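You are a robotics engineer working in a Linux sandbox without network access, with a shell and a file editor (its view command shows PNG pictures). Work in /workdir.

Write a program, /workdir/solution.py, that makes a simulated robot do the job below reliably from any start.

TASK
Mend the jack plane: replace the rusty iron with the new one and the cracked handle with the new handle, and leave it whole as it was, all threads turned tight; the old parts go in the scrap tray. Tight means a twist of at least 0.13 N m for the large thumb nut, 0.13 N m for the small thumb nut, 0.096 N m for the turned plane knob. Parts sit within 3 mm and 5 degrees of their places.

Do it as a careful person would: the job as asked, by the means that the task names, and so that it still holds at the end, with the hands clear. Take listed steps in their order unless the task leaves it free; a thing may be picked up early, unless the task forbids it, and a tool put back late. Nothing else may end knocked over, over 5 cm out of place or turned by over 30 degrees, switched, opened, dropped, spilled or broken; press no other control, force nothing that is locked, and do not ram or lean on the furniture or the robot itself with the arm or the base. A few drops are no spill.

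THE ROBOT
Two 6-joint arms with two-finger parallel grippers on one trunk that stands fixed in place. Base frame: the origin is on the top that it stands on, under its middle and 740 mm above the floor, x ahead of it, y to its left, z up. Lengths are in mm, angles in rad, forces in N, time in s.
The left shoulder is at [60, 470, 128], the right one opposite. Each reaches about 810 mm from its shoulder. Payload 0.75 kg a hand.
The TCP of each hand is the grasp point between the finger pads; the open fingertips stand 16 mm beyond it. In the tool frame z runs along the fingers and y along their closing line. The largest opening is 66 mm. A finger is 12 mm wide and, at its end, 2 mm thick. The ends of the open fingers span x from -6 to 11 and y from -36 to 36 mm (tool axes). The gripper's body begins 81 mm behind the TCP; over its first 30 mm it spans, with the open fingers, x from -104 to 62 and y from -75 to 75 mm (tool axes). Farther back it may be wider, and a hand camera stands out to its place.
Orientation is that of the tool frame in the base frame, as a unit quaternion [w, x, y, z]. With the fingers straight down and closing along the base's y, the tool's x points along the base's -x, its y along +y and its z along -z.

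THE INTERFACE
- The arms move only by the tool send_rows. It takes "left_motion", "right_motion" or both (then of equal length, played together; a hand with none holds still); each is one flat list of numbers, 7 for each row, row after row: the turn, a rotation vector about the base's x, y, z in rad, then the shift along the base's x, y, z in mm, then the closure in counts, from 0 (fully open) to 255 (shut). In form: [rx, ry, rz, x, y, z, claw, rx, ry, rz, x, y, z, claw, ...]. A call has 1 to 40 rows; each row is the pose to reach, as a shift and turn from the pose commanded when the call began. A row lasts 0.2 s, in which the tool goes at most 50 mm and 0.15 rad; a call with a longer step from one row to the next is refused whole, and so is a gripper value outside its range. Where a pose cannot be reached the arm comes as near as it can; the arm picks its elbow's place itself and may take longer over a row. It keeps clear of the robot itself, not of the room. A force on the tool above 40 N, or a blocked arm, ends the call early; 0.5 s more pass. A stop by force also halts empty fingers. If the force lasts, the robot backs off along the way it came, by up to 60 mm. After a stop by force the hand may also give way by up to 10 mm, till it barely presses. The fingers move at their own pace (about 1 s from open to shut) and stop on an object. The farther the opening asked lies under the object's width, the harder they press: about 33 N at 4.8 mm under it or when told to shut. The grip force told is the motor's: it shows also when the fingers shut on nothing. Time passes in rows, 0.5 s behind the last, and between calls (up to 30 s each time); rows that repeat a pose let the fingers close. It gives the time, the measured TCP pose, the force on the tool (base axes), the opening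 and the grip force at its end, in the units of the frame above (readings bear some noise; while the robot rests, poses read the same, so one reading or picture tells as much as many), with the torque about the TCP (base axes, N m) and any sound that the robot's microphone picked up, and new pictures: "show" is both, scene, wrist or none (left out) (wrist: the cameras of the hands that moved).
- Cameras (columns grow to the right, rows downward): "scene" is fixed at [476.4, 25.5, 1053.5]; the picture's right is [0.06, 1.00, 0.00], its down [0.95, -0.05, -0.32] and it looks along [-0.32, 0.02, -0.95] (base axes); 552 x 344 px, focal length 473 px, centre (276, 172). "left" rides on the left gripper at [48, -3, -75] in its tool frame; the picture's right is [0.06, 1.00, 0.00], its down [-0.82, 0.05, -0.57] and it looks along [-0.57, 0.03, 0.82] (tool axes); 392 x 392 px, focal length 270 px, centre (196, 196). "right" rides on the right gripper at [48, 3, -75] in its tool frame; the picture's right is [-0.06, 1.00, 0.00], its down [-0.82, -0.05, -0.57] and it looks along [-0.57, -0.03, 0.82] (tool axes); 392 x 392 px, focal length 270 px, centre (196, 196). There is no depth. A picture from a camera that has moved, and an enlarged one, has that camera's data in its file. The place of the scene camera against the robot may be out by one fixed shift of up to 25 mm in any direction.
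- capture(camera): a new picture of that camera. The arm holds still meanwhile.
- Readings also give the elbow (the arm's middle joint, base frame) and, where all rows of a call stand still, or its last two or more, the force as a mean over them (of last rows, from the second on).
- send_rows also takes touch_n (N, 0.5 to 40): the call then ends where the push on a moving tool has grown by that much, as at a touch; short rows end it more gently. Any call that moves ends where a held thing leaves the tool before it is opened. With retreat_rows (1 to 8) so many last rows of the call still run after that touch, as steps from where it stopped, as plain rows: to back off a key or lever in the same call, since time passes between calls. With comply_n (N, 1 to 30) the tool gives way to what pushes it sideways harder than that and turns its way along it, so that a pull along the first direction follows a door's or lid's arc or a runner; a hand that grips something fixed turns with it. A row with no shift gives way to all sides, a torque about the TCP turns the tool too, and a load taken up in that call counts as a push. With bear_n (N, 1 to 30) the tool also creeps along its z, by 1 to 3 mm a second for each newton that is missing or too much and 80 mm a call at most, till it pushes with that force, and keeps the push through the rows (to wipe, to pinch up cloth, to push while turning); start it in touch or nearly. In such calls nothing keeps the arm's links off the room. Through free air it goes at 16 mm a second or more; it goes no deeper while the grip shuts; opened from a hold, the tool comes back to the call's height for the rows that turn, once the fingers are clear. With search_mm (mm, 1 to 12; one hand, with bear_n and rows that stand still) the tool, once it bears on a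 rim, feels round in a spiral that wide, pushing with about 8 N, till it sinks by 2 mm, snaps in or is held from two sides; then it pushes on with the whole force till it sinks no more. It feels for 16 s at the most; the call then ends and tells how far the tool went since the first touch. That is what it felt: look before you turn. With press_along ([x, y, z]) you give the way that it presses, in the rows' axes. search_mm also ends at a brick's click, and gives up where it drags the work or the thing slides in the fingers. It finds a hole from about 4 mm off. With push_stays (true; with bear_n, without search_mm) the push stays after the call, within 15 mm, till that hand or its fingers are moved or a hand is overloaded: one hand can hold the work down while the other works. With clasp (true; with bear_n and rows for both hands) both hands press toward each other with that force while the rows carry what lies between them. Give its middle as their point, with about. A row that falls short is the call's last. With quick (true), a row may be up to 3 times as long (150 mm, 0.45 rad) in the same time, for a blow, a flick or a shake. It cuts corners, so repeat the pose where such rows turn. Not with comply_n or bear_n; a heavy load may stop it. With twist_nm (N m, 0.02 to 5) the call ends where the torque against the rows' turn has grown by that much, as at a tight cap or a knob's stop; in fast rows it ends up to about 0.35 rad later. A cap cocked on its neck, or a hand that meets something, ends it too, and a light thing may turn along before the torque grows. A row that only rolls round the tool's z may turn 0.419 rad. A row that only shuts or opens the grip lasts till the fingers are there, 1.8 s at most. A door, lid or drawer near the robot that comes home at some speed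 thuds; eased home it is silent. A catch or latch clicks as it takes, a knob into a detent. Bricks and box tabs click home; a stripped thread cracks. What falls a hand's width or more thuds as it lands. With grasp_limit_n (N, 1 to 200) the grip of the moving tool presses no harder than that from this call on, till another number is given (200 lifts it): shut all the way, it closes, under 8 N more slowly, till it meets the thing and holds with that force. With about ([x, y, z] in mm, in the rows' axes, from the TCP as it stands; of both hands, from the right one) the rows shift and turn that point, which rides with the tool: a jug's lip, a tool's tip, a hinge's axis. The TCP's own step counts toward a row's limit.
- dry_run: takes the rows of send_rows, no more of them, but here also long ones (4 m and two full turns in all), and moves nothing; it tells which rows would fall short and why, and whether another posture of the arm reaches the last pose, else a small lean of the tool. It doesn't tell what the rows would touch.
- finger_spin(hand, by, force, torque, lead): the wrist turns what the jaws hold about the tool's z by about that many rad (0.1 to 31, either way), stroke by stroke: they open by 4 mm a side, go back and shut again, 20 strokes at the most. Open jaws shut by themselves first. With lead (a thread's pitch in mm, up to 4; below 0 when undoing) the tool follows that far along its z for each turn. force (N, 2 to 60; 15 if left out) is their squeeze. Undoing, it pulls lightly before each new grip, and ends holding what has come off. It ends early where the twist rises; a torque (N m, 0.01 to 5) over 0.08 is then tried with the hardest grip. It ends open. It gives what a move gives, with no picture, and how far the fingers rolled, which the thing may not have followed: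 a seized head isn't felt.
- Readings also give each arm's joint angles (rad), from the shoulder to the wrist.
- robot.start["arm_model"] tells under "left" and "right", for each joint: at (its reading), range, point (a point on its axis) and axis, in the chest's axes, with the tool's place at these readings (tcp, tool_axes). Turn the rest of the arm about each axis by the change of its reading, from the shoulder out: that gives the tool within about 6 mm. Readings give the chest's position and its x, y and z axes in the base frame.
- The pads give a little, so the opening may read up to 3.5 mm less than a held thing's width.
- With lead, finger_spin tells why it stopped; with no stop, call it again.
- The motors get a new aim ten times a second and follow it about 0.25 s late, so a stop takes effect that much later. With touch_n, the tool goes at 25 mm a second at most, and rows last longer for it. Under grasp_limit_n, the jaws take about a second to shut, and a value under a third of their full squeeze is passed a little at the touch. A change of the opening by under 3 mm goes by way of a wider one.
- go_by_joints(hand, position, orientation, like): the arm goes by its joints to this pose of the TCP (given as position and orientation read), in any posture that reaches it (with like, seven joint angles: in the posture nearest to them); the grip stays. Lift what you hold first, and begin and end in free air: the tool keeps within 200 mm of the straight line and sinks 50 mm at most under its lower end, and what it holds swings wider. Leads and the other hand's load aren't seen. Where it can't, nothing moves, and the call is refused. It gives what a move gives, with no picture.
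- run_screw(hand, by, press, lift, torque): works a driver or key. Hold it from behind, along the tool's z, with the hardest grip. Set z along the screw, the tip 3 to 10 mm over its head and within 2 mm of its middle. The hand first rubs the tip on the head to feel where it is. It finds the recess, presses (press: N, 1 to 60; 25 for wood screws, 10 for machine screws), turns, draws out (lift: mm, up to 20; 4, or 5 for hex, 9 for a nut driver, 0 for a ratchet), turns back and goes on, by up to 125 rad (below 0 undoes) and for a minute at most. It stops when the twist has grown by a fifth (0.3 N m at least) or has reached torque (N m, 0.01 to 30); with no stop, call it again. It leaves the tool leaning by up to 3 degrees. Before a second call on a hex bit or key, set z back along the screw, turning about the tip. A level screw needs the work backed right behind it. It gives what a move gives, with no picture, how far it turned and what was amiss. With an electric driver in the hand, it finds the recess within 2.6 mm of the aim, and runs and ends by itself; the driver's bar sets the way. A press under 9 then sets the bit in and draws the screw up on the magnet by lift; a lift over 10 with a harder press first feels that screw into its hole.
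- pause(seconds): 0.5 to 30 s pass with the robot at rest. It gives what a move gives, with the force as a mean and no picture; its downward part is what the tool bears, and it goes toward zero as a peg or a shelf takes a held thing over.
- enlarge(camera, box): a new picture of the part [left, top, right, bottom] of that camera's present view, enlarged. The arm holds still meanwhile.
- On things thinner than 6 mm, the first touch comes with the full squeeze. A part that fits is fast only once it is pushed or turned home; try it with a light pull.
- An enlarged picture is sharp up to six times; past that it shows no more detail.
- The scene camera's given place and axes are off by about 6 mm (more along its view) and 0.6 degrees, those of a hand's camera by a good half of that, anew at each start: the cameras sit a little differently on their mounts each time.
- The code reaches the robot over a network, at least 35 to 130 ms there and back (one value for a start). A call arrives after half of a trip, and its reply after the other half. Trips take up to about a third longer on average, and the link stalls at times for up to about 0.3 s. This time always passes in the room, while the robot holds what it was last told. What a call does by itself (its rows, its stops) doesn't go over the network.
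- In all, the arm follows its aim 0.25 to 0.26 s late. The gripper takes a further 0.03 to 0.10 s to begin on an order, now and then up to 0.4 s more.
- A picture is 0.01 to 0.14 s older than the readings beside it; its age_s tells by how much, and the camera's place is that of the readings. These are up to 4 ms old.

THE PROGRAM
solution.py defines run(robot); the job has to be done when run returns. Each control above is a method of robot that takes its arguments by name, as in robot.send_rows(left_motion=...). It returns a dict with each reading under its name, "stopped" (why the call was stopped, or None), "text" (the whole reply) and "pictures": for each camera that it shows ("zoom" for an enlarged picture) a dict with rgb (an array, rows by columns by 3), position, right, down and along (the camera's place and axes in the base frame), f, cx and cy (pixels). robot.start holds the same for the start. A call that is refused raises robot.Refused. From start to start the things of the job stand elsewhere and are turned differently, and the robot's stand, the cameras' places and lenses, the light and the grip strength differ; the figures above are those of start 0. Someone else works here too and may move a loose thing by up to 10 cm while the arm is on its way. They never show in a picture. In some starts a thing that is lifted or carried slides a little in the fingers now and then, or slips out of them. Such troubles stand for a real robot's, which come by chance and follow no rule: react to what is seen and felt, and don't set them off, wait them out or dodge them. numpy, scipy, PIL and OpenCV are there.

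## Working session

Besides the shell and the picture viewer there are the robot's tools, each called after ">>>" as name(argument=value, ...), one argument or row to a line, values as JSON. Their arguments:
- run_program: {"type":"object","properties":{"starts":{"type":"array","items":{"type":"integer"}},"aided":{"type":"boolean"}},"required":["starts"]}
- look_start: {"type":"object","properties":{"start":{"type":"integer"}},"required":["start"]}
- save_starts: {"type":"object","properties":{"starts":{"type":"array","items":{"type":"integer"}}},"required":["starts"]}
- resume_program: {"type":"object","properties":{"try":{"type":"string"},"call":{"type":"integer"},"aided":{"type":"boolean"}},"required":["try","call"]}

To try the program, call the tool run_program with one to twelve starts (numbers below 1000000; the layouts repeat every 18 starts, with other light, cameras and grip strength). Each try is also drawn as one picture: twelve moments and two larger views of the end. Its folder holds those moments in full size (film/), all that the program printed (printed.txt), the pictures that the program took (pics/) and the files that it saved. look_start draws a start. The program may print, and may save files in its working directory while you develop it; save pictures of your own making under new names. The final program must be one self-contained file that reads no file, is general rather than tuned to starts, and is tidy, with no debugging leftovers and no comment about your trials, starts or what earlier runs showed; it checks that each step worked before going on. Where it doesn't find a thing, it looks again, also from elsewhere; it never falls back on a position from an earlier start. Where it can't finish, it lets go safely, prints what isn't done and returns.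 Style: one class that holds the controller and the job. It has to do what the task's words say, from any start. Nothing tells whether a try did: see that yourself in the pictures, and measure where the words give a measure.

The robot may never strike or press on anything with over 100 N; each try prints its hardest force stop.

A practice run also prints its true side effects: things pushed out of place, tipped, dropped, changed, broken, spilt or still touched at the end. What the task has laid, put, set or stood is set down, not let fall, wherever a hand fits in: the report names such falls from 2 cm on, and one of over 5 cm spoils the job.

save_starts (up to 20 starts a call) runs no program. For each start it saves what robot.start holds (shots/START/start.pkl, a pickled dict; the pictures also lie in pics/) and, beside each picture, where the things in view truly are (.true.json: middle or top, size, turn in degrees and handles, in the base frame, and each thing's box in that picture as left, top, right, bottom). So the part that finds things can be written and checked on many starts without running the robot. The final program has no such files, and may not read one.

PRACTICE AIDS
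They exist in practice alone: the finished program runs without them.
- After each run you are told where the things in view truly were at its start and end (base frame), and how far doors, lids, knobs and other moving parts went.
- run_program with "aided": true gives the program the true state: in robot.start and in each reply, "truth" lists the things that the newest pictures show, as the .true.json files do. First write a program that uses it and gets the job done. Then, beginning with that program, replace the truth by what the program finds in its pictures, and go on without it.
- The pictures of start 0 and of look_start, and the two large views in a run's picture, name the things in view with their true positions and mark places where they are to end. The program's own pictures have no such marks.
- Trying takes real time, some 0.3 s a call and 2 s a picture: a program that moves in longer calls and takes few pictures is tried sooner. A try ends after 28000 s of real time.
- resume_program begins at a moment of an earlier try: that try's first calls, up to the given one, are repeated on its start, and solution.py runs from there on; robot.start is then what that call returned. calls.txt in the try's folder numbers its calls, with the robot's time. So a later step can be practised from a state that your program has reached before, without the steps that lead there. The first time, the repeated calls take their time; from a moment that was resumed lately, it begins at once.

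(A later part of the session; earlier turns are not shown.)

```bash
cd /workdir; cat src/d_job.py
```

```text
# --------------------------------------------------------------------------- the job
ARM_SPREAD = np.r_[[0.014] * 3, [0.05] * 3, [0.01] * 6, [0.005] * 3, [1.5] * 6]
ARM_DRIFT = np.r_[[0.002] * 3, [0.004] * 3, np.zeros(15)]
REACH_DRIFT = np.r_[np.zeros(18), 1, 1, 2.5]
STILL = np.array([0.6, 0.6, 0.8, 1.2, 1.2, 4]) / 1000
OPEN, GAPE = 66.0, 13.0
TURNS, PITCH = 6.0, 1.0
THINGS = ("plane", "tray", "new handle", "new iron")
OUTLOOKS = ((300, 410, 90), (270, 120, 80), (180, 210, -150), (290, 120, -150), (290, 330, 180))
SHOULDERS = {"left": (60, 470), "right": (60, -470)}
PARKED = {"left": gripping((310, 430, 300)), "right": gripping((310, -430, 300))}


class PlaneMender:
    """Moves the arms, keeps track of the things and of the arms' errors, and does the job."""

    def __init__(self, robot):
        self.robot, self.now = robot, robot.start
        self.arms = {hand: arm_of(robot.start["arm_model"][hand], robot.start["chest position"])
                       for hand in HANDS}
        self.aims = {hand: self.joints(hand) for hand in HANDS}
        self.leads = {hand: np.zeros((2, 6)) for hand in HANDS}
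        self.claws = dict.fromkeys(HANDS, 0.0)
        self.mounts = {hand: inv(forward(self.arms[hand], self.joints(hand))[0])
                       @ camera_pose(robot.start["pictures"][hand]) for hand in HANDS}
        self.errors = {hand: np.zeros(21) for hand in HANDS}
        self.looked = dict(self.aims)
        self.slots = {name: 42 + 6 * k + np.arange(6) for k, name in enumerate(MESHES)}
        self.slots.update(left=np.arange(21), right=21 + np.arange(21))
        self.spread = np.diag(np.r_[ARM_SPREAD, ARM_SPREAD, np.zeros(6 * len(MESHES))] ** 2)
        self.places = {"stand": pose()}
        self.fitted = {"knob", "rusty iron", "cap", "large nut", "cracked handle", "small nut"}
        self.held, self.lost = {}, set()
        self.margins = np.full(GRID.shape[:2], 99.0, np.float32)
        self.adrift = dict.fromkeys(HANDS, True)
        self.busy = None
        self.turns = {"large nut": 0.0, "small nut": 0.0, "knob": 0.0}

    # ----------------------------------------------------------------------- readings
    def joints(self, hand):
        """The joint angles, refined by the finer reading of the tool's place."""
        joints = np.array(self.now[hand + "_joint angles"])[self.arms[hand]["used"]]
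        tool, slopes = forward(self.arms[hand], joints)
        miss = self.now[hand + "_position"] - tool[:3, 3]
        return joints + slopes[3:].T @ np.linalg.solve(slopes[3:] @ slopes[3:].T + 2e4 * np.eye(3), miss)

    def tool(self, hand, joints=None):
        return bent(self.arms[hand], self.joints(hand) if joints is None else joints, self.errors[hand])[0]

    def opening(self, hand):
        return self.now[hand + "_gripper_width"]

    def force(self, hand):
        return norm(self.now[hand + "_contact_force"])

    def solve(self, hand, goal, near=None):
        return backward(self.arms[hand], goal, self.errors[hand], near)

    def place_of(self, name):
        for hand, (held, grip) in self.held.items():
            if held == name:
                return self.tool(hand) @ grip
        return self.places["plane"] @ PARTS[name]["seat"] if name in self.fitted else self.places[name]

    # ----------------------------------------------------------------------- moving
    def edges(self, hand, joints):
        """The aims at which the joints come to rest at these angles, on their way down and on their way up."""
        edges = joints + friction(self.arms[hand], joints) + self.leads[hand]
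        if hand in self.held:
            name, grip = self.held[hand]
            tool, slopes = forward(self.arms[hand], joints)
            weight = np.array([0, 0, PARTS[name]["weight"]])
            edges += np.r_[np.cross(tool[:3, :3] @ grip[:3, 3], weight), weight] @ slopes / STIFFNESS
        return edges

    def send(self, hand, aims, **options):
        """Sends aims for the joints as rows of the tool; tells whether they ran on without the twist asked for."""
        for first in range(0, len(aims), 40):
            origin = forward(self.arms[hand], self.aims[hand])[0]
            rows = [np.r_[gap(origin, forward(self.arms[hand], aim)[0]), self.claws[hand]]
                    for aim in aims[first:first + 40]]
            self.now = self.robot.send_rows(**{hand + "_motion": np.ravel(rows).tolist()}, **options)
            self.aims[hand] = aims[first:first + 40][-1]
            if self.now["stopped"]:
                self.aims[hand], self.adrift[hand] = self.joints(hand), True
                if "twist_nm" in options and "torque grew" in self.now["stopped"]:
                    return False
                raise RuntimeError(f"the {hand} arm {self.now['stopped']}")
        return True

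    def play(self, hand, path, pace=40.0, relax=True, **options):
        """Takes the joints through the path, each led by as much as its friction needs, and then eases the lead."""
        last, aims = self.joints(hand), [self.aims[hand]]
        for joints in path:
            down, up = self.edges(hand, joints)
            moving = abs(joints - last) > STILL
            aim = np.where(moving, np.where(joints > last, up, down), aims[-1])
            last = np.where(moving, joints, last)
            sweep = forward(self.arms[hand], (aim + aims[-1]) / 2)[1] @ (aim - aims[-1])
            count = int(np.ceil(max(norm(sweep[3:]) / pace, norm(sweep[:3]) * 340 / pace, 0.5)))
            aims.extend(np.linspace(aims[-1], aim, count + 1)[1:])
        aims += aims[-1:] * 2 + [self.edges(hand, last).mean(axis=0) if relax else aims[-1]]
        self.send(hand, aims[1:], **options)

    def line(self, hand, start, goal, spacing):
        """The joint angles along the straight way from the start angles to the goal, or None."""
        origin = self.tool(hand, start)
        way, path = gap(origin, goal), [start]
        for share in np.linspace(0, 1, 2 + int(max(norm(way[3:]), 340 * norm(way[:3])) / spacing))[1:]:
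            between = nudge(np.r_[share * way[:3], 0, 0, 0]) @ origin
            between[:3, 3] = origin[:3, 3] + share * way[3:]
            path.append(self.solve(hand, between, path[-1]))
            if path[-1] is None or abs(path[-1] - path[-2]).max() > 1:
                return None
        return path[1:]

    def glide(self, hand, goal, pace=15.0, **options):
        path = self.line(hand, self.joints(hand), goal, 0.8 * pace)
        if path is None:
            raise RuntimeError(f"the {hand} arm cannot reach its goal")
        self.play(hand, path, pace, **options)

    def settle(self, hand, goal, tolerance=0.6, point=(0, 0, FINGERTIP), tries=7):
        """Trims the tool's pose in free air with the fewest joints that will do, and learns their friction.

        The tolerance holds sideways for that point of the tool's frame. Tells whether it was met."""
        scale = 1 / np.r_[np.radians([0.9, 0.9, 1.0]), 1, 1, 2.5] / tolerance
        for attempt in range(tries + 1):
            joints, tool = self.joints(hand), self.tool(hand)
            miss = scale * gap(tool @ pose(point), goal @ pose(point))
            if max(norm(miss[:3]), norm(miss[3:5]), abs(miss[5])) < 1:
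                return True
            if attempt == tries or self.force(hand) > 15:
                return False
            slopes = forward(self.arms[hand], joints)[1]
            slopes[3:] += np.cross(slopes[:3].T, tool[:3, :3] @ point).T
            step = quietest_step(slopes * scale[:, None], miss)
            self.play(hand, [joints + step], 25)
            short = np.clip(joints + step - self.joints(hand), -0.006, 0.006)
            self.leads[hand] = np.clip(self.leads[hand] + 0.5 * short * [step < -STILL, step > STILL], -0.02, 0.02)

    def anchor(self, hand):
        """Makes the robot's own aim, which a stop leaves unknown, agree with the one kept here."""
        self.aims[hand], self.adrift[hand] = self.edges(hand, self.joints(hand)).mean(axis=0), False
        tool = forward(self.arms[hand], self.aims[hand])[0]
        x, y, z, w = Rotation.from_matrix(tool[:3, :3]).as_quat().tolist()
        self.now = self.robot.go_by_joints(hand=hand, position=tool[:3, 3].tolist(), orientation=[w, x, y, z],
                                           like=self.now[hand + "_joint angles"])

    def set_opening(self, hand, width, **options):
        self.claws[hand] = float(np.clip(255 * (1 - width / OPEN), 0, 255))
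        self.send(hand, [self.aims[hand]], **options)

    # ----------------------------------------------------------------------- keeping clear
    def obstacles(self, without=()):
        names = [name for name in (*self.places, *(self.fitted if "plane" in self.places else ())) if name not in without]
        return np.concatenate([moved(self.place_of(name), SKINS[name]["points"]) for name in names])

    def clearance(self, tool, opening, points, load=None):
        """The room that the hand and its load have among the points and over the bench."""
        points = moved(inv(tool), points[norm(points - tool[:3, 3] + 70 * tool[:3, 2], axis=1) < 240])
        fingers, body = hand_gaps(points, opening)
        corners = moved(tool, HAND_CORNERS)
        room = min(fingers, body - 4, corners[:, 2].min(), 560 - abs(corners[:, 1]).max())
        if load is not None:
            shape = SKINS[load[0]]["points"]
            room = min(room, box_gap(moved(inv(load[1]), points), shape.min(axis=0), shape.max(axis=0)),
                       moved(tool @ load[1], shape)[:, 2].min())
        return room

    def margin(self, points):
        """How far points lie inside the bench's mat, seen from above."""
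        return sampled(self.margins, ((points[..., :2] - GRID[0, 0]) / CELL)[..., ::-1])

    def trespass(self, tool):
        """How far the hand reaches into what may stand beyond the mat and lean away from it, such as the leaflet."""
        corners = moved(tool, HAND_CORNERS)
        return np.max((15 - self.margin(corners) - corners[:, 2] / 2.2) * (corners[:, 2] < 300), initial=0)

    def travel(self, hand, goal):
        """Brings the tool to the goal by the lowest way that keeps clear of everything."""
        if self.busy not in (None, hand):
            self.park(self.busy)
        self.busy = hand
        start, end = self.joints(hand), self.solve(hand, goal)
        if end is None:
            raise RuntimeError(f"the {hand} arm cannot reach its goal")
        points, load = self.obstacles(), self.held.get(hand)

        def room(joints):
            return self.clearance(self.tool(hand, joints), self.opening(hand), points, load)

        def raised(joints, height):
            tool = self.tool(hand, joints)
            for rise in np.linspace(max(height - tool[2, 3], 0), 0, 5):
                way = self.line(hand, joints, pose((0, 0, rise)) @ tool, 30) if rise > 5 else []
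                if way is not None:
                    return [joints] + way

        wanted, ways = min(25, room(start) - 2, room(end) - 2), []
        allowed = max(self.trespass(self.tool(hand)), self.trespass(goal)) + 5
        low = load or norm((goal - self.tool(hand))[:2, 3]) < 40
        for height, out in product((0, 150, 190, 230, 270)[not low:], (0, 50, -50, 100)):
            up, down = raised(start, height), raised(end, height)[::-1]
            middle = (up[-1] + down[0]) / 2
            via = pose((out, 0, 0)) @ self.tool(hand, middle)
            via[2, 3] = max(via[2, 3], height)
            middle = self.solve(hand, via, middle)
            if middle is not None and abs(2 * middle - up[-1] - down[0]).max() < 2:
                count = 2 + int(abs(up[-1] - down[0]).max() / 0.16)
                across = [*np.linspace(up[-1], middle, count)[1:], *np.linspace(middle, down[0], count)[1:]]
                least = min(map(room, up + across + down))
                beyond = max(max(self.trespass(self.tool(hand, joints)) for joints in across) - allowed, 0)
                if least >= min(wanted, 6):
                    ways.append((min(least - wanted, 0) - beyond, up[1:], across, down[1:]))
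                if ways and ways[-1][0] == 0:
                    break
        if not ways:
            raise RuntimeError(f"the {hand} arm has no clear way")
        _, up, across, down = max(ways, key=lambda way: way[0])
        self.leads[hand] *= 0.8
        self.play(hand, up + up[-1:] + across + down, 30 if load else 40)

    def park(self, hand):
        self.travel(hand, PARKED[hand])
        self.busy = None

    def roll(self, hand, angle, rate=0.36, **options):
        """Turns only the last joint to that angle; tells whether it got there without the twist asked for."""
        turn = np.r_[0, 0, 0, 0, 0, angle - self.aims[hand][5]]
        aims = list(np.linspace(self.aims[hand], self.aims[hand] + turn, 2 + int(abs(turn[5]) / rate))[1:])
        return self.send(hand, aims + aims[-1:] * 2, **options)

    # ----------------------------------------------------------------------- seeing
    def photo(self, hand):
        """A picture from a hand's camera, with the state of that arm."""
        self.send(hand, [self.aims[hand]], show="wrist")
        return dict(self.now["pictures"][hand], hand=hand, joints=self.joints(hand), opening=self.opening(hand))

    def camera(self, picture):
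        return self.tool(picture["hand"], picture["joints"]) @ self.mounts[picture["hand"]]

    def calibrate(self, hand):
        """Finds the hand camera's true seat from the outlines of the fingers; tells whether that worked."""
        shots = []
        for width in (20, 42, OPEN):
            self.set_opening(hand, width)
            shots.append((self.photo(hand), self.opening(hand)))
        mount, share = fit_mount(shots, self.mounts[hand])
        if share > 0.8:
            self.mounts[hand] = mount
        return share > 0.8

    def assume(self, name, place, degrees, mm):
        """Starts afresh with a loose thing at a place, unsure by so much about the base's axes."""
        slots = self.slots[name]
        self.places[name] = place
        self.fitted.discard(name)
        self.spread[slots, :] = self.spread[:, slots] = 0
        self.spread[np.ix_(slots, slots)] = own_spread(place, degrees, mm)

    def whole(self, name, without=None):
        """A thing's mesh with the parts that are fitted to it."""
        parts = sorted(self.fitted - {without}) if name == "plane" else []
        return joined(MESHES[name], *[placed(MESHES[part], pose((0, 0, self.slack(part))) @ PARTS[part]["seat"])
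                                      for part in parts])

    def slack(self, name):
        """How far a nut has been run up its bolt."""
        return PITCH * np.clip(self.turns.get(name, 0), 0, TURNS)

    def cover(self, picture, name):
        """What may hide a thing in a picture, in the camera's frame: the fingers, the load and tall things."""
        hand, camera = picture["hand"], self.camera(picture)
        meshes = [placed(finger_mesh(picture["opening"]), inv(self.mounts[hand]))]
        if hand in self.held and self.held[hand][0] != name:
            meshes.append(placed(MESHES[self.held[hand][0]], inv(self.mounts[hand]) @ self.held[hand][1]))
        if name in self.places:
            meshes += [placed(self.whole(other), inv(camera) @ place) for other, place in self.places.items()
                       if other not in (name, "tray", "rest") and norm((place - self.places[name])[:2, 3]) < 170]
        return joined(*meshes)

    def confirm(self, name, picture, starts=1):
        """Fits a thing near its known place in a picture and corrects it and the arm; tells if it is there."""
        hand, joints = picture["hand"], picture["joints"]
        slots, change = np.r_[self.slots[hand], self.slots[name]], abs(joints - self.looked[hand])
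        self.spread[self.slots[hand], self.slots[hand]] += (ARM_DRIFT ** 2 * min(1, 0.02 + change.max())
                                                            + REACH_DRIFT ** 2 * min(1, change[:3].max()))
        self.looked[hand] = joints

        def view_with(step):
            tool = bent(self.arms[hand], joints, self.errors[hand] + step[:21])[0]
            return inv(tool @ self.mounts[hand]) @ self.places[name] @ nudge(step[21:])

        centre = view_with(np.zeros(27))
        slopes = np.transpose([step_of(inv(centre) @ view_with(step)) for step in np.eye(27) * 1e-4]) / 1e-4
        spread = slopes @ self.spread[np.ix_(slots, slots)] @ slopes.T + camera_spread(centre, 0.06, 0.2)
        view, share, left = best_fit(picture, self.whole(name), centre, spread, self.cover(picture, name), starts)
        if share < (0.58 if name == "tray" else 0.68):
            return False
        gain = self.spread[:, slots] @ slopes.T @ inv(spread)
        step = gain @ step_of(inv(centre) @ view)
        self.spread -= gain @ (spread - left) @ gain.T
        for side in HANDS:
            self.errors[side] = self.errors[side] + step[self.slots[side]]
        for thing in self.places:
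            self.places[thing] = self.places[thing] @ nudge(step[self.slots[thing]])
        return True

    def shows(self, picture, name):
        """The share of a thing that lies in a picture and not behind the fingers."""
        points = moved(inv(self.camera(picture)) @ self.places[name], SKINS[name]["points"][::9])
        return np.mean(within(picture, pixels(picture, points)) & ~hidden(points, self.cover(picture, None)))

    def evidence(self, picture, name=None):
        """What each pixel says for or against each tone; nothing where the hand or another thing explains it."""
        camera = self.camera(picture)
        blind = silhouette(picture, self.cover(picture, None), 4)
        if "tones" not in picture:
            picture["tones"] = tone_maps(picture, camera, blind)
        for other in self.places.keys() - {name}:
            mesh = placed(self.whole(other), inv(camera) @ self.places[other])
            for tone in set(mesh["paint"]):
                alike = picture["tones"][tone] + (tone in (PLAIN, DARK)) * picture["tones"][GREY] > 0.2
                blind = blind | silhouette(picture, mesh, 4, tone) & alike
        return {tone: (2 * suits - 1) * ~blind for tone, suits in picture["tones"].items()}

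    def look(self, hand, name):
        """Takes a picture, checks the hand's load in it and corrects the place of a thing that may have been nudged."""
        picture, slots = self.photo(hand), self.slots[name]
        if hand in self.held:
            self.inspect(picture)
        self.spread[np.ix_(slots, slots)] += own_spread(self.places[name], (0, 0, 0.23), (0.7, 0.7, 0))
        if not self.confirm(name, picture) and not self.confirm(name, picture, 15):
            self.lost.add(name)
            raise RuntimeError(f"the {name} is not where it was")
        return picture

    def holds(self, hand):
        return abs(self.opening(hand) - span(*self.held[hand]) + 1.5) < 3.5

    def inspect(self, picture):
        """Measures how the load sits in the fingers."""
        hand = picture["hand"]
        (name, grip), mount = self.held[hand], self.mounts[hand]
        if not self.holds(hand):
            raise RuntimeError(f"the {name} has left the fingers")
        for starts, slack in ((1, 1), (20, 4)):
            spread = camera_spread(grip, slack * np.array([0.7, 2, 0.7]), slack * np.array([1.2, 0.3, 1.2]))
            view, share, _ = best_fit(picture, MESHES[name], inv(mount) @ grip, spread, self.cover(picture, name), starts)
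            if share > 0.72:
                break
        if share < 0.5:
            raise RuntimeError(f"the {name} is not seen in the fingers")
        self.held[hand] = name, mount @ view

    def gauge(self, name, picture):
        """Where a part on the plane is seen to be, or None."""
        plane = inv(self.camera(picture)) @ self.places["plane"]
        cover = joined(self.cover(picture, None), placed(self.whole("plane", name), plane))
        spread = np.diag(np.r_[np.radians([2, 2, 3]), 1, 1, 3] ** 2)
        view, share, _ = best_fit(picture, MESHES[name], plane @ PARTS[name]["seat"], spread, cover, 6)
        return self.camera(picture) @ view if share > 0.65 else None

    def seated(self, name, place):
        """Whether a part at that place sits on its seat."""
        off = inv(self.places["plane"] @ PARTS[name]["seat"]) @ place
        return norm(off[:3, 3]) < 2.8 and (tilt(off) if name in self.turns else np.degrees(norm(turn_of(off)))) < 4

    # ----------------------------------------------------------------------- finding
    def viewpoints(self, hand, point, height):
        """Poses of the tool, so high over the bench, from which its camera sees the point; the easiest first."""
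        points, poses = self.obstacles(), []
        for yaw, back in product(range(0, 360, 30), (0.0, 0.25, 0.5)):
            tool = pose((*point[:2], 0), yaw) @ gripping((-back * height, 0, height))
            joints = self.solve(hand, tool)
            if joints is not None and self.clearance(tool, OPEN, points, self.held.get(hand)) > 30:
                cost = 4 * abs(back - 0.22) + abs(joints - self.joints(hand)).max() / 3
                poses.append((cost + self.strain(hand, tool, OPEN, points, 0), tool))
        return [tool for _, tool in sorted(poses, key=lambda pair: pair[0])]

    def nearest_hand(self, name):
        return min(self.held or HANDS, key=lambda hand: norm(self.place_of(name)[:2, 3] - SHOULDERS[hand]))

    def views(self, hand, point, heights):
        """Pictures of a point on the bench from these heights, each from another side."""
        used = []
        if hand not in self.held:
            self.set_opening(hand, OPEN)
        for height in heights:
            tools = self.viewpoints(hand, point, height)
            tools.sort(key=lambda tool: any(norm(turn_of(inv(tool) @ other)) < 1 for other in used))
            if tools:
                used.append(tools[0])
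                self.travel(hand, tools[0])
                yield self.photo(hand)

    def overview(self):
        """Pictures that together show the whole bench, from one hand and then the other."""
        for hand in sorted(HANDS, key=lambda hand: hand != self.busy):
            side = np.sign(SHOULDERS[hand][1])
            if hand not in self.held:
                self.set_opening(hand, OPEN)
            for x, y, yaw in OUTLOOKS:
                self.travel(hand, gripping((x, side * y, 300), side * yaw))
                yield self.photo(hand)

    def candidates(self, name, pictures):
        """Where a thing may be, going by these pictures: places with their pictures, the likeliest first."""
        yaws = np.arange(0, 360, 360 if "nut" in name else 12 if name in PARTS else 6)
        rests = [(rest, self.whole(name)) for rest in resting(name)]
        if name == "new iron":
            rests.append((ON_REST, joined(MESHES[name], MESHES["rest"])))
        if "handle" in name:
            rests += [(pose((0, 0, 11), roll=roll), MESHES[name]) for roll in (65, -65)]
        elif name in PARTS:
            rests += [(pose((0, 0, height)) @ rests[0][0], MESHES[name]) for height in (20, 40)]
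        guesses, found = [], []
        for picture in pictures:
            camera, evidence = self.camera(picture), self.evidence(picture, name)
            for rest, mesh in rests:
                guesses += [(score, place @ rest, picture, evidence, mesh)
                            for score, place in sightings(picture, camera, evidence, placed(mesh, rest), yaws)]
            if name in PARTS and "plane" in self.places and len(pictures) == 1:
                guesses.append((1, self.places["plane"] @ PARTS[name]["seat"], picture, evidence, MESHES[name]))
        for _, place, picture, evidence, mesh in sorted(guesses, key=lambda guess: -guess[0])[:16]:
            camera, spread = self.camera(picture), own_spread(place, 7 if name in PARTS else 3, 5)
            view, share, _ = best_fit(picture, mesh, inv(camera) @ place, spread, self.cover(picture, name), 6)
            found.append((share * likeness(picture, evidence, placed(mesh, view)), camera @ view, picture))
        return [find[1:] for find in sorted(found, key=lambda find: -find[0]) if find[0] > 0.35]

    def adopt(self, name, place, picture):
        """Takes a sighting as a thing's place; tells whether the picture bears it out."""
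        if name in PARTS:
            self.assume(name, place, 8, 15)
        else:
            self.assume(name, levelled(name, place), (0.1, 0.1, 4), (25, 25, 0.2))
        return self.confirm(name, picture, 12)

    def study(self, hand, name):
        """Looks at a thing closely from several sides; tells whether it is there."""
        picture, rise = None, 70 * (hand in self.held)
        for picture in self.views(hand, self.places[name][:3, 3], np.add((200, 170, 150), rise)):
            if not self.confirm(name, picture, 12):
                return False
        if picture is not None and name in PARTS:
            self.classify(name, picture)
        return picture is not None

    def classify(self, name, picture):
        """Notes what a part rests on, where that is its seat, the bench, the tray or the iron's rest."""
        place = self.places[name]
        if name in self.turns and self.on_bolt(name) and self.height(name) < PARTS[name]["entry"]:
            self.turns[name] = np.clip(self.height(name) / PITCH, 0, TURNS)
        elif not self.seated(name, place):
            floors = (4,) if self.in_tray(name) else (0, 12) if name == "new iron" else (0,)
            flat = min((levelled(name, place, floor) for floor in floors), key=lambda flat: abs((flat - place)[2, 3]))
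            if abs((flat - place)[2, 3]) < 5 and posture(name, place)[1] < 4:
                self.assume(name, flat, (0.2, 0.2, 2), (3, 3, 0.3))
                self.confirm(name, picture, 4)
            if name == "new iron" and abs((ON_REST - place)[2, 3]) < 5:
                self.assume("rest", self.places[name], 0, 0)
            return
        self.fitted.add(name)
        del self.places[name]

    def search(self, name):
        """Looks for a thing round the place where it was last known to be, and then all over the bench."""
        last = self.places.get(name)
        nearby = [] if last is None else self.views(self.nearest_hand(name), last[:3, 3], (280, 240, 260, 220))
        for picture in chain(nearby, self.overview()):
            for place, _ in self.candidates(name, [picture])[:1]:
                if name == "new iron" and last is not None and abs(heading(inv(last) @ place)) > 90:
                    place = place @ pose(yaw=180)
                if self.adopt(name, place, picture) and self.study(self.nearest_hand(name), name):
                    return self.lost.discard(name)
                if last is not None:
                    self.places[name] = last
        raise RuntimeError(f"the {name} is not to be found")

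    def chart(self, pictures):
        """Maps how far each point of the grid lies inside the bench's mat, and whether an elbow has a wall behind it."""
        bare = cKDTree(self.obstacles()[:, :2]).query(GRID, distance_upper_bound=30)[0] < 30
        for picture in pictures:
            evidence = self.evidence(picture)
            mat = from_above(picture, self.camera(picture), evidence[MAT] > 0) > 0.5
            bare |= cv2.morphologyEx(np.uint8(mat), cv2.MORPH_OPEN, np.ones((6, 6))) > 0
        inside, outside = (cv2.distanceTransform(np.uint8(side), cv2.DIST_L2, 5) for side in (bare, ~bare))
        self.margins = CELL * (inside - outside)
        for picture in pictures[::len(OUTLOOKS)]:
            if picture["tones"][PALE][len(picture["rgb"]) // 2:].mean() < 0.08:
                self.arms[picture["hand"]]["elbow room"] = 150

    def prepare(self, hand):
        """Brings a hand to its place of waiting and finds its camera's seat."""
        self.play(hand, np.linspace(self.joints(hand), self.solve(hand, PARKED[hand]), 8)[1:])
        self.anchor(hand)
        for yaw in (0, 40, -40, 170):
            if yaw:
                self.travel(hand, PARKED[hand] @ pose(yaw=yaw))
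            if self.calibrate(hand):
                return
        raise RuntimeError(f"the {hand} camera does not make out the fingers")

    def survey(self):
        """Finds the plane, the tray and the new parts, and learns the arms' errors from them."""
        for hand in HANDS:
            self.prepare(hand)
        pictures = list(self.overview())
        for name in THINGS:
            if any(self.adopt(name, *candidate) for candidate in self.candidates(name, pictures)[:3]):
                for picture in sorted(pictures, key=lambda picture: -self.shows(picture, name)):
                    if self.shows(picture, name) > 0.6:
                        self.confirm(name, picture, 8)
            else:
                self.places.pop(name, None)
        self.chart(pictures)
        for name in sorted(THINGS, key=lambda name: name not in self.places):
            hands = sorted(HANDS, key=lambda hand: hand != self.busy) if name == "plane" else [None]
            if name not in self.places or not all(self.study(hand or self.nearest_hand(name), name) for hand in hands):
                self.search(name)
```

```bash
cd /workdir; cat src/e_work.py
```

```text
    # ----------------------------------------------------------------------- planning
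    def height(self, name):
        """How far a part is over its seat."""
        return (inv(self.places["plane"]) @ self.place_of(name))[2, 3] - PARTS[name]["seat"][2, 3]

    def on_bolt(self, name):
        return norm((inv(self.places["plane"]) @ self.place_of(name) - PARTS[name]["seat"])[:2, 3]) < 7

    def in_tray(self, name):
        points = moved(inv(self.places["tray"]) @ self.place_of(name), FOOTPRINTS[name])
        return name in self.places and (abs(points[:, :2]) < (86, 111)).all() and points[:, 2].min() < 14

    def lies_ready(self, name):
        """Whether a part rests the right way up on the mat, with room round it."""
        place = self.place_of(name)
        lying = place @ inv(PARTS[name]["lying"])
        return (name in self.places and tilt(lying) < 5 and abs(lying[2, 3]) < 5 and self.margin(place[None, :3, 3]) > 20
                and self.rooms(name, [place], 1)[0] > 8)

    def strain(self, hand, tool, opening, points, lift):
        """What speaks against working with the tool at this pose and so far over it; infinite where it cannot."""
        joints = self.solve(hand, tool)
        if joints is None or self.solve(hand, pose((0, 0, lift)) @ tool, joints) is None:
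            return np.inf
        back = tool @ pose((0, 0, -70))
        room = min(self.clearance(way, opening, points)
                   for way in (tool, (tool + back) / 2, back, pose((0, 0, lift)) @ tool))
        if room < 0.5 or self.solve(hand, back, joints) is None:
            return np.inf
        reach = norm(tool[:2, 3] - 200 * tool[:2, 2] - SHOULDERS[hand])
        return (2 / room + max(reach - 400, 220 - reach, 0) / 150 + 3 * max(abs(joints[5]) - 2.7, 0)
                + max(self.trespass(tool), self.trespass(back)) / 12 + 0.3 * (hand != self.busy))

    def plan(self, name, targets, worst=np.inf):
        """The hand, grip and target that serve best to move a part, or None; early targets are preferred."""
        points, lift = self.obstacles([name]), PARTS[name]["entry"] + 25 if self.on_bolt(name) else 60
        takes = [(0, hand, inv(grip)) for hand, (held, grip) in self.held.items() if held == name] or [
            (cost + self.strain(hand, self.place_of(name) @ grip, span(name, grip) + GAPE, points, lift), hand, grip)
            for hand in HANDS for grip, cost in PARTS[name]["grips"] if cost < worst]
        takes = sorted((take for take in takes if take[0] < np.inf), key=lambda take: take[0])[:12]
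        best = (np.inf, None)
        for rank, (target, lift) in enumerate(targets):
            for cost, hand, grip in takes:
                if cost + 0.03 * rank + 0.2 < best[0] and (target @ grip)[2, 2] < -0.4:
                    tool = target @ grip if lift > 70 else landing(name, target, grip)
                    cost += 0.03 * rank + self.strain(hand, tool, span(name, grip) + GAPE, points, lift)
                    best = min(best, (cost, (hand, grip, target)), key=lambda choice: choice[0])
        return best[1]

    def rooms(self, name, targets, floor):
        """The room, seen from above, that a part would have at each of the targets."""
        points = self.obstacles([name])
        taken = cKDTree(points[points[:, 2] > floor][:, :2])
        return taken.query([moved(target, FOOTPRINTS[name])[:, :2] for target in targets])[0].min(axis=1)

    def spots(self, name, near, rest):
        """Places on the bare bench with room round them for a part that rests in that way, the nearest first."""
        cells = GRID[::4, ::5][(norm(GRID[::4, ::5] - near, axis=2) < 280) & (self.margins[::4, ::5] > 45)]
        targets = [pose((*cell, 0), yaw) @ rest for cell in cells for yaw in range(0, 360, 45)]
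        targets = [target for target in targets if self.margin(moved(target, FOOTPRINTS[name])).min() > 30]
        if not targets:
            return []
        rooms = self.rooms(name, targets, 1)
        order = np.argsort([norm(target[:2, 3] - near) for target in targets] + 4 * np.maximum(45 - rooms, 0))
        order = order[rooms[order] > 14]
        return [(targets[k], 60) for k in np.r_[order[:24], order[24:600:7]]]

    def tray_spots(self, name):
        """Places on the tray's floor for a part; an iron goes to one side, to leave room."""
        tray, rest = self.places["tray"], posture(name, self.place_of(name))[0]
        layout = np.array(list(product((-40, -15, 0, 15, 40), (-60, -45, 0, 45, 60), (0, 90, 180, 270))))
        targets = [tray @ pose((x, y, 4), yaw) @ rest for x, y, yaw in layout]
        rooms = self.rooms(name, targets, tray[2, 3] + 5.5)
        order = np.argsort(-np.minimum(rooms, 22) - 9 * ("iron" in name) * (layout[:, 1] != 0), kind="stable")
        return [(targets[k], 60) for k in order[rooms[order] > 12]]

    def swing(self, hand, name):
        """The widest range of the last joint in which the hand can work a nut or the knob."""
        place, points = self.places["plane"] @ PARTS[name]["seat"], self.obstacles([name])
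        tool, best, first = place @ PARTS[name]["grips"][0][0], (0.0, 0.0), None
        joints = self.solve(hand, tool)
        joints = self.solve(hand, tool @ pose(yaw=180)) if joints is None else joints
        if joints is None or self.solve(hand, pose((0, 0, 45)) @ self.tool(hand, joints), joints) is None:
            return best
        for angle in np.linspace(-2.9, 2.9, 30):
            tool = self.tool(hand, np.r_[joints[:5], angle])
            clear = self.clearance(tool, PARTS[name]["width"] + GAPE, points[points[:, 2] > place[2, 3]]) > 2
            first = (angle if first is None else first) if clear and self.trespass(tool) < 15 else None
            if first is not None and angle - first > best[1] - best[0]:
                best = first, angle
        return best

    # ----------------------------------------------------------------------- handling
    def approach(self, hand, name, grip):
        """Brings the open fingers round a part, looking all the way; grip is the tool's pose on the part."""
        thing, opening = "plane" if name in self.fitted else name, span(name, grip) + GAPE
        self.set_opening(hand, opening, grasp_limit_n=200)
        if thing in self.turns:
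            sides = [self.place_of(name) @ grip @ pose((0, 0, -50), yaw) for yaw in (150, -150, 100, -100)]
            points = self.obstacles()
            for tool in [tool for tool in sides if self.strain(hand, tool, opening, points, 0) < 2][:1]:
                self.travel(hand, tool)
                self.look(hand, thing)
        self.travel(hand, self.place_of(name) @ grip @ pose((0, 0, -70)))
        self.look(hand, thing)
        self.glide(hand, self.place_of(name) @ grip @ pose((0, 0, -35)))
        self.settle(hand, self.place_of(name) @ grip @ pose((0, 0, -35)), 2)
        self.look(hand, thing)
        self.glide(hand, self.place_of(name) @ grip, 10)
        self.look(hand, thing)
        self.settle(hand, self.place_of(name) @ grip)

    def close(self, hand, name, width, force=200):
        self.set_opening(hand, 0, grasp_limit_n=force)
        if abs(self.opening(hand) - width + 1.5) > 3:
            raise RuntimeError(f"the fingers missed the {name}")

    def take(self, hand, name, place):
        """Notes that the hand holds the part, which is at that place."""
        self.held[hand] = name, inv(self.tool(hand)) @ place
        self.fitted.discard(name)
        self.places.pop(name, None)

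    def lose(self, hand):
        """Notes that the load has to be looked for under the hand."""
        name = self.held[hand][0]
        place = self.place_of(name) if self.on_bolt(name) else levelled(name, self.place_of(name))
        del self.held[hand]
        self.assume(name, place, 8, 15)
        self.lost.add(name)

    def rise(self, hand, height):
        self.glide(hand, pose((0, 0, height)) @ self.tool(hand), 10)

    def lift(self, hand):
        """Lifts the load clear, by stages so that one that sticks is felt before the plane rises."""
        name, tool = self.held[hand][0], self.tool(hand)
        way = max(PARTS[name]["entry"] + 15 - self.height(name), 12) if self.on_bolt(name) else 40
        for height in np.linspace(12, way, 1 + int(way / 14)):
            self.glide(hand, pose((0, 0, height)) @ tool, 6)
            if self.tool(hand)[2, 3] - tool[2, 3] < height - 7:
                self.glide(hand, tool, 6)
                self.lose(hand)
                raise RuntimeError(f"the {name} sticks")

    def pick(self, hand, name, grip):
        if hand not in self.held:
            self.approach(hand, name, grip)
            self.close(hand, name, span(name, grip))
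            self.take(hand, name, self.place_of(name))
            self.lift(hand)
            self.inspect(self.photo(hand))

    def let_go(self, hand):
        """Opens the fingers and draws them back."""
        self.set_opening(hand, span(*self.held.pop(hand)) + GAPE)
        self.glide(hand, self.tool(hand) @ pose((0, 0, -45)), 12)

    def put(self, hand, target, support=None):
        """Sets the load down on the bench, or on a support whose place is checked first."""
        name = self.held[hand][0]
        self.travel(hand, pose((0, 0, 45)) @ landing(name, target, inv(self.held[hand][1])))
        if support:
            on_support = inv(self.places[support]) @ target
            self.look(hand, support)
            target = self.places[support] @ on_support
        else:
            self.inspect(self.photo(hand))
        tool = landing(name, target, inv(self.held[hand][1]))
        self.glide(hand, pose((0, 0, 6)) @ tool, 10)
        self.settle(hand, pose((0, 0, 6)) @ tool, 1.5)
        self.glide(hand, pose((0, 0, -2)) @ tool, 4)
        shift = (self.place_of(name) - target)[:2, 3]
        self.assume(name, pose((*shift, 0)) @ target, (0.2, 0.2, 3), (2, 2, 0.3))
        self.let_go(hand)
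        self.look(hand, name)

    def move(self, name, targets, support=None):
        """Takes a part to one of the targets; tells whether there was a way to."""
        choice = self.plan(name, targets)
        if choice is not None:
            hand, grip, target = choice
            self.pick(hand, name, grip)
            self.put(hand, target, support)
        return choice is not None

    def lay_out(self, name, near):
        """Sets a part on the mat near a point, the right way up; if need be, by way of another way of resting."""
        for _ in range(3):
            rests = resting(name)
            if self.move(name, self.spots(name, near, rests[0])):
                return
            if not any(self.move(name, self.spots(name, near, rest)) for rest in rests[1:3]):
                break
        raise RuntimeError(f"there is no way to set the {name} down")

    def fetch(self, name, seats):
        """Takes a part in a grip that serves for one of these poses on its seat; gives the hand."""
        targets = [(seat, max(PARTS[name]["entry"] + 35, 71)) for seat in seats]
        choice = self.plan(name, targets, 3)
        if choice is None:
            self.lay_out(name, (self.place_of(name) + seats[0])[:2, 3] / 2)
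            choice = self.plan(name, targets, 3)
        if choice is None:
            raise RuntimeError(f"there is no way to bring the {name} to its seat")
        self.pick(choice[0], name, choice[1])
        return choice[0]

    def over_seat(self, hand, name, height, aside=(0, 0), yaw=0.0):
        """The tool's pose that holds the load so high over its seat; a nut keeps the turn that it has."""
        seat, grip = self.places["plane"] @ pose((*aside, height)) @ PARTS[name]["seat"], self.held[hand][1]
        if name not in self.turns:
            return seat @ pose(yaw=yaw) @ inv(grip)
        return seat @ gripping((0, 0, -FINGERTIP), heading(inv(seat) @ self.tool(hand)) + 180) @ pose(-grip[:3, 3])

    def thread(self, hand, name, depth):
        """Feeds the load's hole so far over the end of its bolt."""
        entry = PARTS[name]["entry"]
        for attempt in range(8):
            aside = min(attempt // 2, 2) * 0.5 * np.array([np.cos(2.4 * attempt), np.sin(2.4 * attempt)])
            self.glide(hand, self.over_seat(hand, name, entry + 5), 8)
            self.look(hand, "plane")
            self.settle(hand, self.over_seat(hand, name, entry + 3, aside), 0.45, self.held[hand][1][:3, 3], 10)
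            self.glide(hand, self.over_seat(hand, name, entry - depth - 2, aside), 3)
            self.look(hand, "plane")
            if self.height(name) < entry - depth / 2:
                return
        raise RuntimeError(f"the {name} does not go over its bolt")

    def verify(self, hand, name):
        """Checks that a part sits on its seat, from several sides if one look leaves doubt."""
        place = self.gauge(name, self.look(hand, "plane"))
        if place is None or not self.seated(name, place):
            self.assume(name, self.place_of(name) if place is None else place, 3, 3)
            if not self.study(hand, name):
                self.lost.add(name)
            if name not in self.fitted or self.slack(name) > 2.5:
                raise RuntimeError(f"the {name} does not sit right")

    # ----------------------------------------------------------------------- threads
    def wrist_for(self, name):
        """The hand that works a thread best, and the range of its last joint there."""
        place = self.places["plane"] @ PARTS[name]["seat"]
        swings = {hand: self.swing(hand, name) for hand in self.held or HANDS}
        hand = max(swings, key=lambda hand: min(np.ptp(swings[hand]), 4) - norm(place[:2, 3] - SHOULDERS[hand]) / 60
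                   - 99 * (np.ptp(swings[hand]) < 0.75))
        if np.ptp(swings[hand]) < 0.75:
            raise RuntimeError(f"there is no room to turn the {name}")
        return hand, *swings[hand]

    def round_grip(self, hand, name, angle, height=0.0):
        """The tool's pose on a seated nut or knob, so high over the usual grip, with the last joint at that angle."""
        seat, grip = self.places["plane"] @ PARTS[name]["seat"], pose((0, 0, height)) @ PARTS[name]["grips"][0][0]
        for yaw in (0, 180):
            joints = self.solve(hand, seat @ grip @ pose(yaw=yaw))
            if joints is not None:
                return grip @ pose(yaw=yaw + np.degrees(joints[5] - angle))
        raise RuntimeError(f"the {hand} arm cannot reach the {name}")

    def regrip(self, hand, name, angle, force=200):
        """Opens, turns the wrist back to that angle, centres the fingers anew and shuts them."""
        self.set_opening(hand, PARTS[name]["width"] + GAPE)
        if self.adrift[hand]:
            self.anchor(hand)
        self.roll(hand, angle)
        self.look(hand, "plane")
        self.settle(hand, self.place_of(name) @ self.round_grip(hand, name, self.joints(hand)[5], self.slack(name)), 0.7)
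        self.close(hand, name, PARTS[name]["width"], force)

    def tug(self, hand):
        """Pulls lightly upward; tells whether the fingers came along."""
        tool, aim = self.tool(hand), self.aims[hand]
        self.glide(hand, pose((0, 0, 7)) @ tool, 8, relax=False)
        if self.tool(hand)[2, 3] - tool[2, 3] > 4:
            return True
        self.send(hand, [aim] * 2)
        return False

    def unscrew(self, name):
        """Runs a nut off its bolt and lifts it."""
        hand, low, high = self.wrist_for(name)
        self.approach(hand, name, self.round_grip(hand, name, low, self.slack(name)))
        self.close(hand, name, PARTS[name]["width"])
        self.turns[name] = self.slack(name) / PITCH
        while self.turns[name] < 2 * TURNS:
            self.roll(hand, high)
            self.turns[name] += (high - low) / (2 * np.pi)
            grip = inv(self.tool(hand)) @ pose((0, 0, self.slack(name))) @ self.place_of(name)
            if self.turns[name] > TURNS - 0.5 and self.tug(hand):
                self.take(hand, name, self.tool(hand) @ grip)
                self.rise(hand, 20)
                self.look(hand, "plane")
                return
            self.regrip(hand, name, low)
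        raise RuntimeError(f"the {name} does not come off")

    def start_nut(self, name):
        """Sets a nut on its bolt and turns it till the thread has it; gives the hand and the range of its wrist."""
        entry, seat = PARTS[name]["entry"], PARTS[name]["seat"]
        self.fetch(name, [self.places["plane"] @ seat @ pose(yaw=yaw) for yaw in range(0, 360, 45)])
        hand, low, high = self.wrist_for(name)
        self.travel(hand, self.places["plane"] @ seat @ self.round_grip(hand, name, low, entry + 25))
        for angle in ((low + high) / 2, high):
            self.look(hand, "plane")
            self.roll(hand, angle)
        self.look(hand, "plane")
        for _ in range(4):
            self.thread(hand, name, entry - TURNS * PITCH)
            self.glide(hand, self.over_seat(hand, name, TURNS * PITCH - 4), 4, relax=False)
            self.roll(hand, low, 0.3)
            self.send(hand, [self.edges(hand, self.joints(hand)).mean(axis=0)] * 2)
            if not self.tug(hand):
                del self.held[hand]
                self.fitted.add(name)
                self.turns[name] = TURNS - (high - low) / (2 * np.pi)
                return hand, low, high
            self.rise(hand, 6)
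            self.roll(hand, high)
        raise RuntimeError(f"the thread does not take the {name}")

    def tighten(self, hand, name, low, high):
        """Turns a nut or the knob slowly with the full grip; tells whether the twist that it needs was reached."""
        for torque in PARTS[name]["torque"] * np.array([1, 0.85, 0.72]):
            self.regrip(hand, name, min(high, (low + high) / 2 + 0.3))
            start = self.joints(hand)[5]
            if not self.roll(hand, self.aims[hand][5] - 0.55, 0.015, twist_nm=torque):
                self.turns[name] = 0.0
                self.set_opening(hand, PARTS[name]["width"] + GAPE)
                self.anchor(hand)
                self.rise(hand, 35)
                return True
            self.turns[name] -= (start - self.joints(hand)[5]) / (2 * np.pi)
        return False

    # ----------------------------------------------------------------------- the steps
    def stand_up(self, name):
        if tilt(self.place_of(name)) > 10 or self.held:
            self.lay_out(name, self.place_of(name)[:2, 3])

    def set_aside(self, name):
        if name in self.fitted and name in self.turns:
            self.unscrew(name)
        if not self.lies_ready(name):
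            self.lay_out(name, self.place_of(name)[:2, 3])

    def scrap(self, name):
        if not self.move(name, self.tray_spots(name), "tray") and not self.in_tray(name):
            self.lay_out(name, (self.places["tray"] + self.place_of(name))[:2, 3] / 2)
            self.move(name, self.tray_spots(name), "tray")
        if not self.in_tray(name):
            raise RuntimeError(f"the {name} is not in the tray")

    def fit(self, name):
        """Puts an iron, the cap or a handle over its bolt and down on its seat."""
        if name in self.fitted:
            return
        entry, hand = PARTS[name]["entry"], self.fetch(name, [self.places["plane"] @ PARTS[name]["seat"]])
        self.travel(hand, self.over_seat(hand, name, entry + 20))
        self.look(hand, "plane")
        self.thread(hand, name, 7)
        for height in (*np.arange(entry - 25, 20, -25), 14, 6):
            self.glide(hand, self.over_seat(hand, name, height), 6)
            self.look(hand, "plane")
            self.settle(hand, self.over_seat(hand, name, height), 0.7, self.held[hand][1][:3, 3], 3)
        for yaw in (0, 2, 0, -2, 0, 4, 0, -4, 0):
            self.glide(hand, self.over_seat(hand, name, -2, yaw=yaw), 3)
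            self.look(hand, "plane")
            if yaw == 0 and self.height(name) < 2:
                break
        else:
            raise RuntimeError(f"the {name} does not go down on its seat")
        self.fitted.add(name)
        self.let_go(hand)
        self.verify(hand, name)

    def screw_on(self, name):
        """Runs a nut or the knob home and turns it tight."""
        if name in self.fitted and abs(self.turns[name]) > 2.5:
            self.unscrew(name)
        if name in self.fitted:
            hand, low, high = self.wrist_for(name)
            self.approach(hand, name, self.round_grip(hand, name, high, self.slack(name)))
        else:
            hand, low, high = self.start_nut(name)
        home = self.turns[name] == 0
        while not (home and self.tighten(hand, name, low, high)):
            if self.turns[name] < -3:
                raise RuntimeError(f"the {name} does not run home")
            self.regrip(hand, name, high, 16)
            home = not self.roll(hand, low, 0.3 if self.turns[name] > 1.5 else 0.15, twist_nm=0.09)
            self.turns[name] -= (high - self.joints(hand)[5]) / (2 * np.pi)
        if name != "knob":
            self.verify(hand, name)

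    # ----------------------------------------------------------------------- the whole
    def back_off(self):
        """Gets the working hand clear after a mishap."""
        hand = self.busy
        if hand in self.held and not self.holds(hand):
            self.lose(hand)
        if hand not in self.held and self.claws[hand] == 255:
            self.set_opening(hand, self.opening(hand) + GAPE)
        if self.adrift[hand]:
            self.anchor(hand)
        if self.clearance(self.tool(hand), self.opening(hand), self.obstacles(), self.held.get(hand)) < 25:
            if hand in self.held:
                self.lift(hand)
            else:
                self.glide(hand, self.tool(hand) @ pose((0, 0, -55)), 12)

    def recover(self, name):
        """Finds again what has been lost; if nothing has, starts afresh with the part that was being worked on."""
        if self.busy:
            self.back_off()
        if name and not self.lost:
            if self.held:
                self.lay_out(name, self.place_of(name)[:2, 3])
            self.lost = {"plane", name} - self.fitted
        for thing in sorted(self.lost, key=lambda thing: thing in PARTS):
            self.search(thing)

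    def attempt(self, step, name):
        """Does a step, and after a mishap recovers and tries again; tells whether it got done."""
        for tries in range(7):
            try:
                if tries:
                    self.recover(name)
                step(name) if name else step()
                return True
            except (RuntimeError, self.robot.Refused) as mishap:
                print(f"Mishap: {mishap}.")
        return False

    def withdraw(self):
        """Sets down what a hand still holds, and takes the hands away from the work."""
        for name, _ in list(self.held.values()):
            self.lay_out(name, self.place_of(name)[:2, 3])
        if self.busy:
            self.park(self.busy)

    def mend(self):
        steps = [(self.survey, None), (self.stand_up, "new handle"),
                 (self.set_aside, "large nut"), (self.set_aside, "cap"), (self.scrap, "rusty iron"),
                 (self.fit, "new iron"), (self.fit, "cap"), (self.screw_on, "large nut"),
                 (self.set_aside, "small nut"), (self.scrap, "cracked handle"),
                 (self.fit, "new handle"), (self.screw_on, "small nut"), (self.screw_on, "knob")]
        while steps and self.attempt(*steps[0]):
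            del steps[0]
        self.lost.clear()
        self.attempt(self.withdraw, None)
        undone = ", ".join(f"{step.__name__.replace('_', ' ')} {name or 'the bench'}" for step, name in steps)
        print(f"Not done: {undone}." if undone else "The plane is mended.")


def run(robot):
    PlaneMender(robot).mend()
```

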